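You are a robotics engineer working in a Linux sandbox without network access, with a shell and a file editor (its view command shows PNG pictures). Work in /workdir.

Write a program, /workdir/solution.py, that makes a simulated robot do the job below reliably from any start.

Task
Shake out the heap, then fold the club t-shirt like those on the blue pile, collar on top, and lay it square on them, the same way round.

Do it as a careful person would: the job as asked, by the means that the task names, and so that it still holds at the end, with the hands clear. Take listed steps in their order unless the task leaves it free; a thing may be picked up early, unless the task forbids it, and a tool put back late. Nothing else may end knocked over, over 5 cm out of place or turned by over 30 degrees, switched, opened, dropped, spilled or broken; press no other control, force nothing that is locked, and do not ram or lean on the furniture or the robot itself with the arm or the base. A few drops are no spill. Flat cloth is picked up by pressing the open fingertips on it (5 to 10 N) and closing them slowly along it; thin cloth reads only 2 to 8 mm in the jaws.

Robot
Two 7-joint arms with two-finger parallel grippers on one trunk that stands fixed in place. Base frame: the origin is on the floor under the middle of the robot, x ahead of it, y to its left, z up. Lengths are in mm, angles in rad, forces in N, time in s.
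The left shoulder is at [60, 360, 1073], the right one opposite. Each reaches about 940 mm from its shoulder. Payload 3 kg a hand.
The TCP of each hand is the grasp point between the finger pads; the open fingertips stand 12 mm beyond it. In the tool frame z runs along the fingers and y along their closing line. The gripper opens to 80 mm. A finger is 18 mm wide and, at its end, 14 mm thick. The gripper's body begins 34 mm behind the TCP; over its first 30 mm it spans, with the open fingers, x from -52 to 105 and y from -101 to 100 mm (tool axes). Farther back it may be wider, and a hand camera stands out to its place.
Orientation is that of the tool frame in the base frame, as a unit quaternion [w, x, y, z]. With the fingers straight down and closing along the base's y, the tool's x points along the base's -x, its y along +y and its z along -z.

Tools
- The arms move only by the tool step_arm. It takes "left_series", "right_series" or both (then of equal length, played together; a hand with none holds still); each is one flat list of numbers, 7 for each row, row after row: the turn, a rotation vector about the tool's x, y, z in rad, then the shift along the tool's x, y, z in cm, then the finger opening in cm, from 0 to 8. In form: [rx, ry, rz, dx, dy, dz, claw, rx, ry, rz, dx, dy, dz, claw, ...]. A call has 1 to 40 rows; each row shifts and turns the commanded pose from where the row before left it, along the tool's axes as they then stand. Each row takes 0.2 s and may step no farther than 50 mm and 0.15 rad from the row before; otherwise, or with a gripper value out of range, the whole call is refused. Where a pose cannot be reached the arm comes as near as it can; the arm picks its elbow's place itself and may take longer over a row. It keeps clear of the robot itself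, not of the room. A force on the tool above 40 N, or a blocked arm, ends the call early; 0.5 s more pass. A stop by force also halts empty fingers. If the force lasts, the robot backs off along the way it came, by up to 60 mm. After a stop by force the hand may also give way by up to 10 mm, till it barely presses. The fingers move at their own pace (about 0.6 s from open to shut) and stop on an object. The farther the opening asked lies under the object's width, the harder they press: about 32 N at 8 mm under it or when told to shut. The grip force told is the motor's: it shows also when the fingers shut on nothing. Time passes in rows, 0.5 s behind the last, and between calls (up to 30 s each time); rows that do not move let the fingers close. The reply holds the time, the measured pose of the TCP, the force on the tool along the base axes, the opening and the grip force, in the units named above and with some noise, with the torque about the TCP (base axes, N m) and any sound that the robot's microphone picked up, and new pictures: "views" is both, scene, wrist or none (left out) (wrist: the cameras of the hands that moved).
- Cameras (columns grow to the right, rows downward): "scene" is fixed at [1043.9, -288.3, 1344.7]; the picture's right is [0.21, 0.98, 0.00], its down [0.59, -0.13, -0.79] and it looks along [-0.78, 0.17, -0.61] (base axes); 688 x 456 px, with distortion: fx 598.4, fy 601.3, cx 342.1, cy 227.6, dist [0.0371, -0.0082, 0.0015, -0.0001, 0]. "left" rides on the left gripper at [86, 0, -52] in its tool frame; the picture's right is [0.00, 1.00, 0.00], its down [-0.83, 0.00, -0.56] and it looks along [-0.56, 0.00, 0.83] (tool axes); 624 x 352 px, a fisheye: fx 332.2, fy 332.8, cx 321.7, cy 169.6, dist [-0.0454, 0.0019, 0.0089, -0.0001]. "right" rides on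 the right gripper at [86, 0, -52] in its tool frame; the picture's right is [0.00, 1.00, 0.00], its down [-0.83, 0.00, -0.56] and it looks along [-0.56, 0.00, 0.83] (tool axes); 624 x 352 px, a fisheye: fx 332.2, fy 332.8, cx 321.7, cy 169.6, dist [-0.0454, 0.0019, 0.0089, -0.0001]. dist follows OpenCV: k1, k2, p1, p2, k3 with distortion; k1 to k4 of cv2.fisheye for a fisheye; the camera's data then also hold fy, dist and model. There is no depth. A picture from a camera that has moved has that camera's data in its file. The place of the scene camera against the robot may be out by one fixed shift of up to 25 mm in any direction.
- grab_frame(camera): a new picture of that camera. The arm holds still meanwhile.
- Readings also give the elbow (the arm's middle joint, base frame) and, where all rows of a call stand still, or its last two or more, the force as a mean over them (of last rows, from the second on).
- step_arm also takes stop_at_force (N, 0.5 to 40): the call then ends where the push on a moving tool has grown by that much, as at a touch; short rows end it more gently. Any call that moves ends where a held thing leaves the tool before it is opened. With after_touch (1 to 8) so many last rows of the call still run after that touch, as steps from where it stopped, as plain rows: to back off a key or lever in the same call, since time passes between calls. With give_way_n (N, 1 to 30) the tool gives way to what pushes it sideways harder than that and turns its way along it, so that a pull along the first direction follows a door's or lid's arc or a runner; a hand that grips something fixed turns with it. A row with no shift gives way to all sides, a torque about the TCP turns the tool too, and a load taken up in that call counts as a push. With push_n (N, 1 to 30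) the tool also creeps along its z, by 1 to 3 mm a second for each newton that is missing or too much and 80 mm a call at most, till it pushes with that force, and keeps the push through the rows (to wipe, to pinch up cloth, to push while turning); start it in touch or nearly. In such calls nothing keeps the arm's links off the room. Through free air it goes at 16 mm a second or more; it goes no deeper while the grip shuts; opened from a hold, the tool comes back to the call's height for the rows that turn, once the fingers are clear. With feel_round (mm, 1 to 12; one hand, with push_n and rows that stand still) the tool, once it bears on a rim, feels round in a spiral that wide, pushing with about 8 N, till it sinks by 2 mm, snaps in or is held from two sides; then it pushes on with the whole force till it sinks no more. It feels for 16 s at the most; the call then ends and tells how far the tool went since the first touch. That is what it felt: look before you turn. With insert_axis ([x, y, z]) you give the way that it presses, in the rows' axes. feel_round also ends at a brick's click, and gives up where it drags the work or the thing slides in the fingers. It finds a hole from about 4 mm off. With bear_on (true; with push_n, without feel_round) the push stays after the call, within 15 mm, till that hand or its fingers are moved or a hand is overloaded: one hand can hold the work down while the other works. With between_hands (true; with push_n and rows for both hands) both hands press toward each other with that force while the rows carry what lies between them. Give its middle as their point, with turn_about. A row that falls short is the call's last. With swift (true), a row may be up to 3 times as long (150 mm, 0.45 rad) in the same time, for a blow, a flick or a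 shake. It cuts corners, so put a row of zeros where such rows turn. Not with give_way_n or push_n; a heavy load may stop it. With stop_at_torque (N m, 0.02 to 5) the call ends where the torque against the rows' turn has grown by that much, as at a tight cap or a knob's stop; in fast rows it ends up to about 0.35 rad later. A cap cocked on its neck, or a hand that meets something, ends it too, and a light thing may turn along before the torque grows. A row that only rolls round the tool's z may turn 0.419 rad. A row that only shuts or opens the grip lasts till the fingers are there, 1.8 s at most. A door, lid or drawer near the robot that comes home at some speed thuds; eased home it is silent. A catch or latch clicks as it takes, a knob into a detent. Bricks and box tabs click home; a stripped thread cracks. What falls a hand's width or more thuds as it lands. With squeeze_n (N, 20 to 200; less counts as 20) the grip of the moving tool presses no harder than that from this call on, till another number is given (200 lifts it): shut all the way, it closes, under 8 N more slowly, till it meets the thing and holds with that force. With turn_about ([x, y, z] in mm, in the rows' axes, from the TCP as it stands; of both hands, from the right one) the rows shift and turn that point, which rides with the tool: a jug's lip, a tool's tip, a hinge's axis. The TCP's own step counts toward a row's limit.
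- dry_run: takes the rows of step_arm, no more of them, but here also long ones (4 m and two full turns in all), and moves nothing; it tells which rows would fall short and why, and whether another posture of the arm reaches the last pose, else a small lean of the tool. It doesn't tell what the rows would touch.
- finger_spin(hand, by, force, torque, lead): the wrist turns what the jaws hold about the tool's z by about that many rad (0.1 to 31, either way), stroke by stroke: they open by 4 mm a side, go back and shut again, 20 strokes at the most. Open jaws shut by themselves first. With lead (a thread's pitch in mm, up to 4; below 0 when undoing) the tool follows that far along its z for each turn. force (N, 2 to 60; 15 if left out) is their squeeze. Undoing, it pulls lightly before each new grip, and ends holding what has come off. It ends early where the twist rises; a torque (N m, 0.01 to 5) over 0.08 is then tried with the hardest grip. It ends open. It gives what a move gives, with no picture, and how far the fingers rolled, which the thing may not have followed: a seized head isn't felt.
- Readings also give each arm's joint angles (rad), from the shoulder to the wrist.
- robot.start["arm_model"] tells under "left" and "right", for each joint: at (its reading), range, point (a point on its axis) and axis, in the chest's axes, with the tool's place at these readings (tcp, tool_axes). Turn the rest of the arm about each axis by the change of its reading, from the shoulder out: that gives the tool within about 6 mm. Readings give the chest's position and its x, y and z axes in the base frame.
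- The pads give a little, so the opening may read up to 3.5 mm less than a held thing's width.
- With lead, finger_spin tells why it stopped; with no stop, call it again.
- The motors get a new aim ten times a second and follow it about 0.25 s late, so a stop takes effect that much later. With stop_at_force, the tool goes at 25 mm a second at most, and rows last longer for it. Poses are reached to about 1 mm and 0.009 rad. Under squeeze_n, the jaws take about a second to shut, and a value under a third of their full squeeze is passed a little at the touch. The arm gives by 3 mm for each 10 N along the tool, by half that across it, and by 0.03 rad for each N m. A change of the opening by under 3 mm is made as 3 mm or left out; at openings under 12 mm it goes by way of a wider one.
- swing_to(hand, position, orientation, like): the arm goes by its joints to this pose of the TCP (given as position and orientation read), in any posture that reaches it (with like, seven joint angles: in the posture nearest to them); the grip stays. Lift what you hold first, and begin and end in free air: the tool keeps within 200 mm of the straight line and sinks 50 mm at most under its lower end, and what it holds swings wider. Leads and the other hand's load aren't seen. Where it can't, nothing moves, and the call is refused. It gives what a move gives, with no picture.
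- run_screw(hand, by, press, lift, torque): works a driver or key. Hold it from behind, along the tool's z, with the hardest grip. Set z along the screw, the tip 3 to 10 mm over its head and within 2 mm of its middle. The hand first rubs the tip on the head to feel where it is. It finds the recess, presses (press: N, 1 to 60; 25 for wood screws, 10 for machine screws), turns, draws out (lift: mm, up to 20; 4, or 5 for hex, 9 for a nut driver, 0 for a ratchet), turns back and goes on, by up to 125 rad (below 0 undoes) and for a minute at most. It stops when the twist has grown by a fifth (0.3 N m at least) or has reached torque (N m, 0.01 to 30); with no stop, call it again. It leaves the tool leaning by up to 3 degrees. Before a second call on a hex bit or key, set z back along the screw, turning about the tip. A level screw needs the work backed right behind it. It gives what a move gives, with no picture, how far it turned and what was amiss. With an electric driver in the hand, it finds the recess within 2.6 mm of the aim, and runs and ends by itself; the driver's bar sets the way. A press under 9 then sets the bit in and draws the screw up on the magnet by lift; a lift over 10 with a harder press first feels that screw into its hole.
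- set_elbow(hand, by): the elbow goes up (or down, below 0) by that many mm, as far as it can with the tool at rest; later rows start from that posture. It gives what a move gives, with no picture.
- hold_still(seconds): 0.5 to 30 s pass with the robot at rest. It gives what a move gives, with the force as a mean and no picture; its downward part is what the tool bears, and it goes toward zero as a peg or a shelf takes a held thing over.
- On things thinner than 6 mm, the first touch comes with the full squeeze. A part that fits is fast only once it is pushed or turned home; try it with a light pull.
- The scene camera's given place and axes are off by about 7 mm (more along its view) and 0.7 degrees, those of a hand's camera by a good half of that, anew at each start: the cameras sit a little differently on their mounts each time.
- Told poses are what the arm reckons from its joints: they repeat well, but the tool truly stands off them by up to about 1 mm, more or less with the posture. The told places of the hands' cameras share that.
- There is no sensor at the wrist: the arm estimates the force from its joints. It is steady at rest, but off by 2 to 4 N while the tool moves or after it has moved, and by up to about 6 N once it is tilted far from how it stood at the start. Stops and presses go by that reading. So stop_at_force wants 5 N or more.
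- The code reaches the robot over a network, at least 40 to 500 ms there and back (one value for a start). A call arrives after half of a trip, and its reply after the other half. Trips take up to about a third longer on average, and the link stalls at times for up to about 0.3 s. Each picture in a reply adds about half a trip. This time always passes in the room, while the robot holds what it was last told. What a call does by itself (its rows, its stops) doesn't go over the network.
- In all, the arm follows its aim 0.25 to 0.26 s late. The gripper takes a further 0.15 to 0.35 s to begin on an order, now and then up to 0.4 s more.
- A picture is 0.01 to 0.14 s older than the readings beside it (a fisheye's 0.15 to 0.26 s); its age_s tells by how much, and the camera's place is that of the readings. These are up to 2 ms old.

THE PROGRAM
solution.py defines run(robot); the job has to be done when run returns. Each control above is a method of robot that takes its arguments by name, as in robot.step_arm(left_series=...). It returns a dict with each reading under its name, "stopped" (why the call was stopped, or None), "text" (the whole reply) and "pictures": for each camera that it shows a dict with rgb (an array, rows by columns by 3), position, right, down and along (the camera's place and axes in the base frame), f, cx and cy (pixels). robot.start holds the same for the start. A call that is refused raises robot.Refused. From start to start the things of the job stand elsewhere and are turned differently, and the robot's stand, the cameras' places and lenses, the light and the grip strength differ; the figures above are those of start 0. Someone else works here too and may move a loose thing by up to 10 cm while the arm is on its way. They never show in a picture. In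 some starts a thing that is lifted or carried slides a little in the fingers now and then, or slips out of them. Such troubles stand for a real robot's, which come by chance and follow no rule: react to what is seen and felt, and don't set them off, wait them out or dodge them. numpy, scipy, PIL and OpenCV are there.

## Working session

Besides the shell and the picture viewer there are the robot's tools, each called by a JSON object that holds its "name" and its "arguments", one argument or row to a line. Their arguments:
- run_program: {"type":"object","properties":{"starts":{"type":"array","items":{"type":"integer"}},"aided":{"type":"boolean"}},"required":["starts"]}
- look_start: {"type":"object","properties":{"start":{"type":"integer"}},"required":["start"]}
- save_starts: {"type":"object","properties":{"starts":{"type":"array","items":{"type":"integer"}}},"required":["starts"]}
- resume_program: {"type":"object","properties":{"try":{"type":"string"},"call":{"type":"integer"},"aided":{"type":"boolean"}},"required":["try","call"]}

Start 0 reads:
t: 0.0
left_position: [526.7, 30.8, 1031.8]
left_orientation: [0.0, 0.0, 1.0, 0.0]
left_contact_force: [0.0, 0.0, 0.0]
left_wrist_torque: [0.0, 0.0, 0.0]
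left_finger_gap: 79.9
left_grip_force: 0.1
left_joint angles: [0.49, 0.108, 0.127, 2.039, -0.016, 0.997, 0.627]
left_elbow: [157.0, 296.2, 1378.1]
right_position: [380.5, -356.9, 1086.7]
right_orientation: [0.0, 0.0, 1.0, 0.0]
right_contact_force: [0.0, 0.0, 0.0]
right_wrist_torque: [0.0, 0.0, 0.0]
right_finger_gap: 79.9
right_grip_force: 0.2
right_joint angles: [0.035, -0.747, -0.023, 2.702, -0.016, 1.187, 0.024]
right_elbow: [-93.8, -366.9, 1361.2]
chest position: [-0.0, -0.1, 1073.0]
chest axes: [[1.0, 0.0, 0.0], [0.0, 1.0, 0.0], [0.0, 0.0, 1.0]]
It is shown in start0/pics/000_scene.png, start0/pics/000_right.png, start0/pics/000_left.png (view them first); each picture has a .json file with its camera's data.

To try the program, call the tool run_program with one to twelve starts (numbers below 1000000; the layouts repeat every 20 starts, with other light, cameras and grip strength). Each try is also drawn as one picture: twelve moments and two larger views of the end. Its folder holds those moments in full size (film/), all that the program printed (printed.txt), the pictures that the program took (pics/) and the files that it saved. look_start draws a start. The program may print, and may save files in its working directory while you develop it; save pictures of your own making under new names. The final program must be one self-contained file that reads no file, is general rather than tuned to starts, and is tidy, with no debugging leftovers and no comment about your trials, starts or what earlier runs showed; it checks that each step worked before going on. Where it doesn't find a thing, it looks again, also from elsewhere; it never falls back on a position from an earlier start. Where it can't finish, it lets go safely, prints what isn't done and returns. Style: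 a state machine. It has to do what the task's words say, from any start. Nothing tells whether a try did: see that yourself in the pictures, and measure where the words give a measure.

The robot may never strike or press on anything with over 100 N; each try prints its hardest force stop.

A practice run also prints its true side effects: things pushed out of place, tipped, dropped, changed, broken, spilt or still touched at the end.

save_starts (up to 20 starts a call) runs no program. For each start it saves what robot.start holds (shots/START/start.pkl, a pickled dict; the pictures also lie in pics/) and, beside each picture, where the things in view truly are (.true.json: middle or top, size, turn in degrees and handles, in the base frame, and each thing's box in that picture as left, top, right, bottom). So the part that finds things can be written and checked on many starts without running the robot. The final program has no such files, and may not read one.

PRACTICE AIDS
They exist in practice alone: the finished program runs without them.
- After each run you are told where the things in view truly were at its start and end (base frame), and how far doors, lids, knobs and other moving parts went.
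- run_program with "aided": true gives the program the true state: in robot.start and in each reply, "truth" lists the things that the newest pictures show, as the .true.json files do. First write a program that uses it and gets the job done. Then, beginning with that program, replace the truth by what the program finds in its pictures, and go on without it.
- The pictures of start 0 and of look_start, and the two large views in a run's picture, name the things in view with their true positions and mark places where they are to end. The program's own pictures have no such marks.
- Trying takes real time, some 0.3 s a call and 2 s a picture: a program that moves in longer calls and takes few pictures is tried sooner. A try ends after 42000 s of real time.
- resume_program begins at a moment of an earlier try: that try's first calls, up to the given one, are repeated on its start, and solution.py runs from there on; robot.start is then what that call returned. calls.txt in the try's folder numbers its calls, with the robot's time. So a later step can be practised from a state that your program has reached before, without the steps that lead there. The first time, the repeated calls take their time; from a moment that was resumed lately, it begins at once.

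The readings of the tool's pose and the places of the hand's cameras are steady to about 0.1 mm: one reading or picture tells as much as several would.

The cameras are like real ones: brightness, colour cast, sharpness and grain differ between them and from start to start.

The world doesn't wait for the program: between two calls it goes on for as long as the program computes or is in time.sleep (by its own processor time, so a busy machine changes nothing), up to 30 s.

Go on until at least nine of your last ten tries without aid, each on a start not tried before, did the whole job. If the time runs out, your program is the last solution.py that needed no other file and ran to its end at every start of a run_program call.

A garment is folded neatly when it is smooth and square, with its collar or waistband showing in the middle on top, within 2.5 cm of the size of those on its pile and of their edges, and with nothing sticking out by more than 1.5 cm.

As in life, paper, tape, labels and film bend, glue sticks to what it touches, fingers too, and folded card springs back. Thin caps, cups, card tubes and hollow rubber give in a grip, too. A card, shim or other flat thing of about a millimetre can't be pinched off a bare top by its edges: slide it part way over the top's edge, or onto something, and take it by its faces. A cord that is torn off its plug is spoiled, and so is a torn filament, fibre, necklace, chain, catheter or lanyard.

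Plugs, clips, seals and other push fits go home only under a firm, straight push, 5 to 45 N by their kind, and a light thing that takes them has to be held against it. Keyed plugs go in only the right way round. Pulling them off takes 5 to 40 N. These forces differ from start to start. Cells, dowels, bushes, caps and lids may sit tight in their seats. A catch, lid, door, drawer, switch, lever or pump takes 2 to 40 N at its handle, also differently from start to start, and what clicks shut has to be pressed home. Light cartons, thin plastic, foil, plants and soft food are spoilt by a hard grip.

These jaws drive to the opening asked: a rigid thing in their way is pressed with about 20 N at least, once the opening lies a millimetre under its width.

```bash
cd /workdir; ls -laR . | head -50; cat start0/pics/*.json; nproc; free -g; python3 -c "import numpy, scipy, cv2, PIL; print(numpy.__version__, scipy.__version__, cv2.__version__)"; pip list 2>/dev/null
```

```text
.:
total 16
drwxr-xr-x  4 agent agent 4096 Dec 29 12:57 .
drwxr-xr-x 22 root  root  4096 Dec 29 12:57 ..
drwxr-xr-x  2 agent agent 4096 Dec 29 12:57 pics
drwxr-xr-x  3 agent agent 4096 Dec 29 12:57 start0

./pics:
total 8
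drwxr-xr-x 2 agent agent 4096 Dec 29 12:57 .
drwxr-xr-x 4 agent agent 4096 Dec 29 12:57 ..

./start0:
total 12
drwxr-xr-x 3 agent agent 4096 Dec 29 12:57 .
drwxr-xr-x 4 agent agent 4096 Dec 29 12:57 ..
drwxr-xr-x 2 agent agent 4096 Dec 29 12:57 pics

./start0/pics:
total 1080
drwxr-xr-x 2 agent agent   4096 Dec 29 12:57 .
drwxr-xr-x 3 agent agent   4096 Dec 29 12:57 ..
-rw-r--r-- 1 agent agent    271 Jan  1  1970 000_left.json
-rw-r--r-- 1 agent agent 256370 Jan  1  1970 000_left.png
-rw-r--r-- 1 agent agent    272 Jan  1  1970 000_right.json
-rw-r--r-- 1 agent agent 318963 Jan  1  1970 000_right.png
-rw-r--r-- 1 agent agent    275 Jan  1  1970 000_scene.json
-rw-r--r-- 1 agent agent 506603 Jan  1  1970 000_scene.png
{"position": [440.4, 31.4, 1084.2], "right": [-0.0001, 1.0, -0.0003], "down": [0.8273, 0.0003, 0.5617], "along": [0.5617, -0.0002, -0.8273], "f": 332.2, "cx": 321.7, "cy": 169.6, "fy": 332.8, "dist": [-0.0454, 0.0019, 0.0089, -0.0001], "model": "fisheye", "age_s": 0.207}{"position": [294.7, -356.5, 1138.2], "right": [-0.0005, 1.0, -0.0003], "down": [0.8274, 0.0006, 0.5615], "along": [0.5615, 0.0001, -0.8274], "f": 332.2, "cx": 321.7, "cy": 169.6, "fy": 332.8, "dist": [-0.0454, 0.0019, 0.0089, -0.0001], "model": "fisheye", "age_s": 0.212}{"position": [1043.9, -288.3, 1344.7], "right": [0.211, 0.9775, 0.0], "down": [0.5932, -0.1281, -0.7948], "along": [-0.7769, 0.1677, -0.6068], "f": 598.4, "cx": 342.1, "cy": 227.6, "fy": 601.3, "dist": [0.0371, -0.0082, 0.0015, -0.0001, 0], "model": "radial", "age_s": 0.029}2
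               total        used        free      shared  buff/cache   available
Mem:               3           0           3           0           0           3
Swap:              0           0           0
2.3.5 1.16.1 4.12.0
```

View /workdir/start0/pics/000_scene.png

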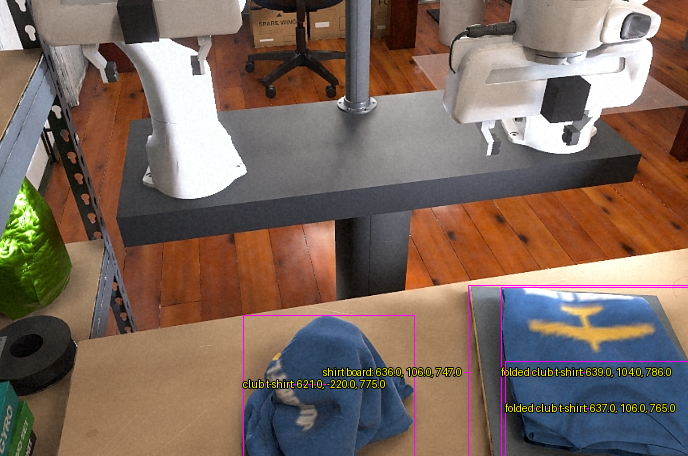

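View /workdir/start0/pics/000_left.png

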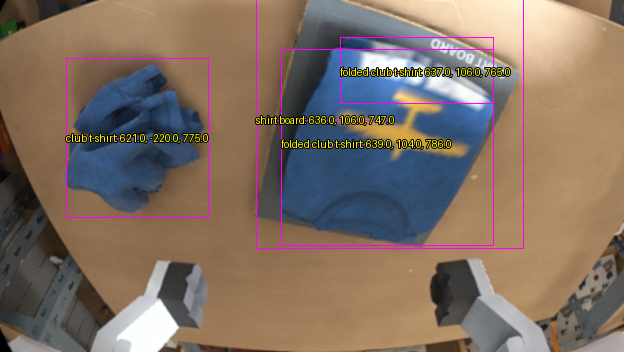

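View /workdir/start0/pics/000_right.png

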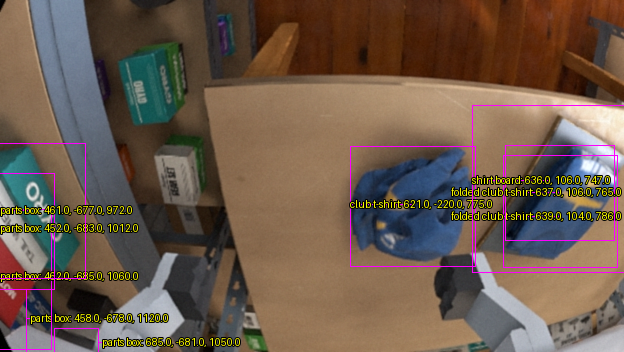

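{"name": "save_starts", "arguments": {
  "starts": [0,1,2,3,4,5,6,7,8,9,10,11,12,13,14,15,16,17,18,19]
}}

```text
shots/0: start.pkl, pics/000_scene.true.json, pics/000_right.true.json, pics/000_left.true.json
shots/1: start.pkl, pics/000_scene.true.json, pics/000_right.true.json, pics/000_left.true.json
shots/2: start.pkl, pics/000_scene.true.json, pics/000_right.true.json, pics/000_left.true.json
shots/3: start.pkl, pics/000_scene.true.json, pics/000_right.true.json, pics/000_left.true.json
shots/4: start.pkl, pics/000_scene.true.json, pics/000_right.true.json, pics/000_left.true.json
shots/5: start.pkl, pics/000_scene.true.json, pics/000_right.true.json, pics/000_left.true.json
shots/6: start.pkl, pics/000_scene.true.json, pics/000_right.true.json, pics/000_left.true.json
shots/7: start.pkl, pics/000_scene.true.json, pics/000_right.true.json, pics/000_left.true.json
shots/8: start.pkl, pics/000_scene.true.json, pics/000_right.true.json, pics/000_left.true.json
shots/9: start.pkl, pics/000_scene.true.json, pics/000_right.true.json, pics/000_left.true.json
shots/10: start.pkl, pics/000_scene.true.json, pics/000_right.true.json, pics/000_left.true.json
shots/11: start.pkl, pics/000_scene.true.json, pics/000_right.true.json, pics/000_left.true.json
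shots/12: start.pkl, pics/000_scene.true.json, pics/000_right.true.json, pics/000_left.true.json
shots/13: start.pkl, pics/000_scene.true.json, pics/000_right.true.json, pics/000_left.true.json
shots/14: start.pkl, pics/000_scene.true.json, pics/000_right.true.json, pics/000_left.true.json
shots/15: start.pkl, pics/000_scene.true.json, pics/000_right.true.json, pics/000_left.true.json
shots/16: start.pkl, pics/000_scene.true.json, pics/000_right.true.json, pics/000_left.true.json
shots/17: start.pkl, pics/000_scene.true.json, pics/000_right.true.json, pics/000_left.true.json
shots/18: start.pkl, pics/000_scene.true.json, pics/000_right.true.json, pics/000_left.true.json
shots/19: start.pkl, pics/000_scene.true.json, pics/000_right.true.json, pics/000_left.true.json
```

```bash
cd /workdir; ls shots/0 shots/0/pics; cat shots/0/pics/*.true.json; python3 -c "
import pickle
d=pickle.load(open('shots/0/start.pkl','rb'))
for k,v in d.items():
    if k!='pictures': print(k,':',v)
    else:
        for c,p in v.items(): print(c,{a:(b if a!='rgb' else b.shape) for a,b in p.items()})
"; which gcc g++ cc clang; python3 -V; python3 -c "import numba"; python3 -c "import mujoco"; python3 -c "import matplotlib"; python3 -c "import torch"; ls $(python3 -c "import numpy,os;print(os.path.dirname(os.path.dirname(numpy.__file__)))")
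```

```text
shots/0:
pics
start.pkl

shots/0/pics:
000_left.json
000_left.png
000_left.true.json
000_right.json
000_right.png
000_right.true.json
000_scene.json
000_scene.png
000_scene.true.json
{"time_s": 0.0, "things": [{"name": "club t-shirt", "centre": [621.0, -220.0, 775.0], "corners": [[583.0, -305.0, 750.0], [730.0, -288.0, 744.0], [649.0, -120.0, 746.0], [524.0, -154.0, 750.0]], "top_z": 868.0, "own_corners": [[702.0, -225.0, 742.0], [626.0, -243.0, 741.0], [604.0, -122.0, 741.0], [682.0, -293.0, 743.0]], "lies_open": 0.17, "neck": [530.0, -167.0, 741.0], "box": [66, 58, 208, 217]}, {"name": "folded club t-shirt", "centre": [639.0, 104.0, 786.0], "size": [215.0, 244.0, 21.0], "yaw": -105.0, "tilt": 0, "foot_top_z": [776.0, 796.0], "box": [281, 49, 493, 245]}, {"name": "folded club t-shirt", "centre": [637.0, 106.0, 765.0], "size": [215.0, 244.0, 21.0], "yaw": -108.0, "tilt": 0, "foot_top_z": [753.0, 777.0], "box": [340, 37, 493, 103]}, {"name": "shirt board", "centre": [636.0, 106.0, 747.0], "size": [260.0, 300.0, 15.0], "yaw": -106.0, "tilt": 0, "foot_top_z": [740.0, 755.0], "box": [256, -8, 523, 248]}, {"name": "parts box", "centre": [458.0, -678.0, 1120.0], "size": [90.0, 80.0, 60.0], "yaw": 178.0, "tilt": 0, "foot_top_z": [1090.0, 1150.0]}, {"name": "parts box", "centre": [462.0, -685.0, 1060.0], "size": [90.0, 80.0, 60.0], "yaw": -174.0, "tilt": 0, "foot_top_z": [1030.0, 1090.0]}, {"name": "parts box", "centre": [452.0, -683.0, 1012.0], "size": [110.0, 70.0, 35.0], "yaw": -177.0, "tilt": 0, "foot_top_z": [995.0, 1030.0]}, {"name": "parts box", "centre": [461.0, -677.0, 972.0], "size": [130.0, 80.0, 45.0], "yaw": -177.0, "tilt": 0, "foot_top_z": [950.0, 995.0]}, {"name": "parts box", "centre": [685.0, -681.0, 1050.0], "size": [90.0, 80.0, 60.0], "yaw": -178.0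, "tilt": 0, "foot_top_z": [1020.0, 1080.0]}]}{"time_s": 0.0, "things": [{"name": "club t-shirt", "centre": [621.0, -220.0, 775.0], "corners": [[583.0, -305.0, 750.0], [730.0, -288.0, 744.0], [649.0, -120.0, 746.0], [524.0, -154.0, 750.0]], "top_z": 868.0, "own_corners": [[702.0, -225.0, 742.0], [626.0, -243.0, 741.0], [604.0, -122.0, 741.0], [682.0, -293.0, 743.0]], "lies_open": 0.17, "neck": [530.0, -167.0, 741.0], "box": [350, 146, 475, 266]}, {"name": "folded club t-shirt", "centre": [639.0, 104.0, 786.0], "size": [215.0, 244.0, 21.0], "yaw": -105.0, "tilt": 0, "foot_top_z": [776.0, 796.0], "box": [503, 155, 617, 267]}, {"name": "folded club t-shirt", "centre": [637.0, 106.0, 765.0], "size": [215.0, 244.0, 21.0], "yaw": -108.0, "tilt": 0, "foot_top_z": [753.0, 777.0], "box": [505, 145, 614, 240]}, {"name": "shirt board", "centre": [636.0, 106.0, 747.0], "size": [260.0, 300.0, 15.0], "yaw": -106.0, "tilt": 0, "foot_top_z": [740.0, 755.0], "box": [472, 105, 625, 272]}, {"name": "parts box", "centre": [458.0, -678.0, 1120.0], "size": [90.0, 80.0, 60.0], "yaw": 178.0, "tilt": 0, "foot_top_z": [1090.0, 1150.0], "box": [-28, 289, 26, 373]}, {"name": "parts box", "centre": [462.0, -685.0, 1060.0], "size": [90.0, 80.0, 60.0], "yaw": -174.0, "tilt": 0, "foot_top_z": [1030.0, 1090.0], "box": [-40, 209, 51, 349]}, {"name": "parts box", "centre": [452.0, -683.0, 1012.0], "size": [110.0, 70.0, 35.0], "yaw": -177.0, "tilt": 0, "foot_top_z": [995.0, 1030.0], "box": [-41, 173, 54, 289]}, {"name": "parts box", "centre": [461.0, -677.0, 972.0], "size": [130.0, 80.0, 45.0], "yaw": -177.0, "tilt": 0, "foot_top_z": [950.0, 995.0], "box": [-29, 143, 85, 278]}, {"name": "parts box", "centre": [685.0, -681.0, 1050.0], "size": [90.0, 80.0, 60.0], "yaw": -178.0, "tilt": 0, "foot_top_z": [1020.0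, 1080.0], "box": [54, 328, 98, 353]}]}{"time_s": 0.0, "things": [{"name": "club t-shirt", "centre": [621.0, -220.0, 775.0], "corners": [[583.0, -305.0, 750.0], [730.0, -288.0, 744.0], [649.0, -120.0, 746.0], [524.0, -154.0, 750.0]], "top_z": 868.0, "own_corners": [[702.0, -225.0, 742.0], [626.0, -243.0, 741.0], [604.0, -122.0, 741.0], [682.0, -293.0, 743.0]], "lies_open": 0.17, "neck": [530.0, -167.0, 741.0], "box": [243, 315, 414, 457]}, {"name": "folded club t-shirt", "centre": [639.0, 104.0, 786.0], "size": [215.0, 244.0, 21.0], "yaw": -105.0, "tilt": 0, "foot_top_z": [776.0, 796.0], "box": [501, 287, 692, 458]}, {"name": "folded club t-shirt", "centre": [637.0, 106.0, 765.0], "size": [215.0, 244.0, 21.0], "yaw": -108.0, "tilt": 0, "foot_top_z": [753.0, 777.0], "box": [505, 361, 692, 459]}, {"name": "shirt board", "centre": [636.0, 106.0, 747.0], "size": [260.0, 300.0, 15.0], "yaw": -106.0, "tilt": 0, "foot_top_z": [740.0, 755.0], "box": [468, 285, 692, 459]}, {"name": "parts box", "centre": [458.0, -678.0, 1120.0], "size": [90.0, 80.0, 60.0], "yaw": 178.0, "tilt": 0, "foot_top_z": [1090.0, 1150.0]}, {"name": "parts box", "centre": [462.0, -685.0, 1060.0], "size": [90.0, 80.0, 60.0], "yaw": -174.0, "tilt": 0, "foot_top_z": [1030.0, 1090.0]}, {"name": "parts box", "centre": [452.0, -683.0, 1012.0], "size": [110.0, 70.0, 35.0], "yaw": -177.0, "tilt": 0, "foot_top_z": [995.0, 1030.0]}, {"name": "parts box", "centre": [461.0, -677.0, 972.0], "size": [130.0, 80.0, 45.0], "yaw": -177.0, "tilt": 0, "foot_top_z": [950.0, 995.0]}, {"name": "parts box", "centre": [685.0, -681.0, 1050.0], "size": [90.0, 80.0, 60.0], "yaw": -178.0, "tilt": 0, "foot_top_z": [1020.0, 1080.0]}]}stopped : None
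text : t: 0.0
left_position: [526.7, 30.8, 1031.8]
left_orientation: [0.0, 0.0, 1.0, 0.0]
left_contact_force: [0.0, 0.0, 0.0]
left_wrist_torque: [0.0, 0.0, 0.0]
left_finger_gap: 79.9
left_grip_force: 0.1
left_joint angles: [0.49, 0.108, 0.127, 2.039, -0.016, 0.997, 0.627]
left_elbow: [157.0, 296.2, 1378.1]
right_position: [380.5, -356.9, 1086.7]
right_orientation: [0.0, 0.0, 1.0, 0.0]
right_contact_force: [0.0, 0.0, 0.0]
right_wrist_torque: [0.0, 0.0, 0.0]
right_finger_gap: 79.9
right_grip_force: 0.2
right_joint angles: [0.035, -0.747, -0.023, 2.702, -0.016, 1.187, 0.024]
right_elbow: [-93.8, -366.9, 1361.2]
chest position: [-0.0, -0.1, 1073.0]
chest axes: [[1.0, 0.0, 0.0], [0.0, 1.0, 0.0], [0.0, 0.0, 1.0]]
t : 0.0
left_position : [526.7, 30.8, 1031.8]
left_orientation : [0.0, 0.0, 1.0, 0.0]
left_contact_force : [0.0, 0.0, 0.0]
left_wrist_torque : [0.0, 0.0, 0.0]
left_finger_gap : 79.9
left_grip_force : 0.1
left_joint angles : [0.49, 0.108, 0.127, 2.039, -0.016, 0.997, 0.627]
left_elbow : [157.0, 296.2, 1378.1]
right_position : [380.5, -356.9, 1086.7]
right_orientation : [0.0, 0.0, 1.0, 0.0]
right_contact_force : [0.0, 0.0, 0.0]
right_wrist_torque : [0.0, 0.0, 0.0]
right_finger_gap : 79.9
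right_grip_force : 0.2
right_joint angles : [0.035, -0.747, -0.023, 2.702, -0.016, 1.187, 0.024]
right_elbow : [-93.8, -366.9, 1361.2]
chest position : [-0.0, -0.1, 1073.0]
chest axes : [[1.0, 0.0, 0.0], [0.0, 1.0, 0.0], [0.0, 0.0, 1.0]]
scene {'position': array([1043.9, -288.3, 1344.7]), 'right': array([0.211 , 0.9775, 0.    ]), 'down': array([ 0.5932, -0.1281, -0.7948]), 'along': array([-0.7769,  0.1677, -0.6068]), 'f': 598.4, 'cx': 342.1, 'cy': 227.6, 'fy': 601.3, 'dist': array([ 0.0371, -0.0082,  0.0015, -0.0001,  0.    ]), 'model': 'radial', 'age_s': 0.029, 'rgb': (456, 688, 3)}
right {'position': array([ 294.7, -356.5, 1138.2]), 'right': array([-5.e-04,  1.e+00, -3.e-04]), 'down': array([8.274e-01, 6.000e-04, 5.615e-01]), 'along': array([ 5.615e-01,  1.000e-04, -8.274e-01]), 'f': 332.2, 'cx': 321.7, 'cy': 169.6, 'fy': 332.8, 'dist': array([-0.0454,  0.0019,  0.0089, -0.0001]), 'model': 'fisheye', 'age_s': 0.212, 'rgb': (352, 624, 3)}
left {'position': array([ 440.4,   31.4, 1084.2]), 'right': array([-1.e-04,  1.e+00, -3.e-04]), 'down': array([8.273e-01, 3.000e-04, 5.617e-01]), 'along': array([ 5.617e-01, -2.000e-04, -8.273e-01]), 'f': 332.2, 'cx': 321.7, 'cy': 169.6, 'fy': 332.8, 'dist': array([-0.0454,  0.0019,  0.0089, -0.0001]), 'model': 'fisheye', 'age_s': 0.207, 'rgb': (352, 624, 3)}
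arm_model : {'left': {'at': [0.48991, 0.10838, 0.12776, 2.0382, -0.01658, 0.99571, 0.62622], 'range': [[-2.86234, 2.86234], [-1.72788, 1.72788], [-2.86234, 2.86234], [0.10472, 3.03687], [-2.86234, 2.86234], [-0.57596, 3.12414], [-3.64774, 2.07694]], 'point': [[60.0, 360.0, 0.0], [60.0, 360.0, 0.0], [90.2, 343.9, 314.1], [157.0, 296.4, 305.3], [455.3, 82.4, 165.7], [455.3, 82.4, 165.7], [526.7, 30.8, 58.7]], 'axis': [[0.0, 0.0, -1.0], [0.4706, 0.8823, 0.0], [-0.0955, 0.0509, -0.9941], [0.5785, 0.8156, -0.0138], [-0.6802, 0.4917, 0.5437], [0.5859, 0.8104, 0.0001], [-0.0002, 0.0, 1.0]], 'slides': [False, False, False, False, False, False, False], 'tcp': [526.7, 30.8, -41.3], 'tool_axes': [[-1.0, -0.0002, -0.0002], [-0.0002, 1.0, 0.0], [0.0002, 0.0, -1.0]]}, 'right': {'at': [0.03508, -0.74752, -0.02217, 2.70194, -0.01641, 1.18665, 0.02478], 'range': [[-2.86234, 2.86234], [-1.72788, 1.72788], [-2.86234, 2.86234], [0.10472, 3.03687], [-2.86234, 2.86234], [-0.57596, 3.12414], [-3.64774, 2.07694]], 'point': [[60.0, -360.0, 0.0], [60.0, -360.0, 0.0], [-154.7, -367.5, 231.7], [-94.2, -367.2, 287.8], [292.7, -359.0, 220.6], [292.7, -359.0, 220.6], [380.7, -356.8, 113.6]], 'axis': [[0.0, 0.0, 1.0], [-0.0351, 0.9994, 0.0], [-0.6794, -0.0239, 0.7334], [-0.0188, 0.9997, 0.0151], [0.927, 0.0231, -0.3744], [-0.0249, 0.9997, -0.0001], [0.0004, -0.0001, -1.0]], 'slides': [False, False, False, False, False, False, False], 'tcp': [380.7, -356.8, 13.6], 'tool_axes': [[-1.0, -0.0002, -0.0004], [-0.0002, 1.0, -0.0001], [0.0004, -0.0001, -1.0]]}}
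Python 3.13.15
OpenGL
PIL
__pycache__
absl
absl_py-2.2.2.dist-info
etils
etils-1.12.0.dist-info
fsspec
fsspec-2024.12.0.dist-info
glfw
glfw-2.10.0.dist-info
importlib_resources
importlib_resources-6.4.4.dist-info
mujoco
mujoco-3.10.0.dist-info
mujoco.libs
numpy
numpy-2.3.5.dist-info
numpy.libs
pillow-12.3.0.dist-info
pillow.libs
pyopengl-3.1.10.dist-info
scipy
scipy-1.16.1.dist-info
scipy.libs
typing_extensions-4.15.0.dist-info
typing_extensions.py
zipp
zipp-3.21.0.dist-infowhich: no gcc in (/usr/local/sbin:/usr/local/bin:/usr/sbin:/usr/bin:/sbin:/bin)
which: no g++ in (/usr/local/sbin:/usr/local/bin:/usr/sbin:/usr/bin:/sbin:/bin)
which: no cc in (/usr/local/sbin:/usr/local/bin:/usr/sbin:/usr/bin:/sbin:/bin)
which: no clang in (/usr/local/sbin:/usr/local/bin:/usr/sbin:/usr/bin:/sbin:/bin)
Traceback (most recent call last):
  File "<string>", line 1, in <module>
    import numba
ModuleNotFoundError: No module named 'numba'
Traceback (most recent call last):
  File "<string>", line 1, in <module>
    import matplotlib
ModuleNotFoundError: No module named 'matplotlib'
Traceback (most recent call last):
  File "<string>", line 1, in <module>
    import torch
ModuleNotFoundError: No module named 'torch'
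```

```bash
cd /workdir; mkdir -p tools view; cat > tools/mont.py <<'E'
import sys, cv2, numpy as np
def mont(files, out, cols, scale=1.0, labels=None):
    ims=[cv2.imread(f) if isinstance(f,str) else f for f in files]
    ims=[cv2.resize(i,None,fx=scale,fy=scale,interpolation=cv2.INTER_AREA if scale<1 else cv2.INTER_CUBIC) for i in ims]
    h=max(i.shape[0] for i in ims); w=max(i.shape[1] for i in ims)
    rows=(len(ims)+cols-1)//cols
    M=np.zeros((rows*h,cols*w,3),np.uint8)
    for k,i in enumerate(ims):
        y,x=k//cols*h,k%cols*w
        M[y:y+i.shape[0],x:x+i.shape[1]]=i
        t=labels[k] if labels else (files[k].split('/')[-1][:-4] if isinstance(files[k],str) else str(k))
        cv2.putText(M,str(t),(x+3,y+14),0,0.5,(0,0,0),3); cv2.putText(M,str(t),(x+3,y+14),0,0.5,(0,255,255),1)
    cv2.imwrite(out,M)
if __name__=='__main__':
    mont(sys.argv[4:],sys.argv[1],int(sys.argv[2]),float(sys.argv[3]))
E
python3 -c "
import sys; sys.path.insert(0,'tools')
from mont import mont
for c in ['scene','left','right']:
    mont([f'shots/{i}/pics/000_{c}.png' for i in range(20)],f'view/all_{c}.png',4,0.7,labels=list(map(str,range(20))))
"
```

```text
(no output)
```

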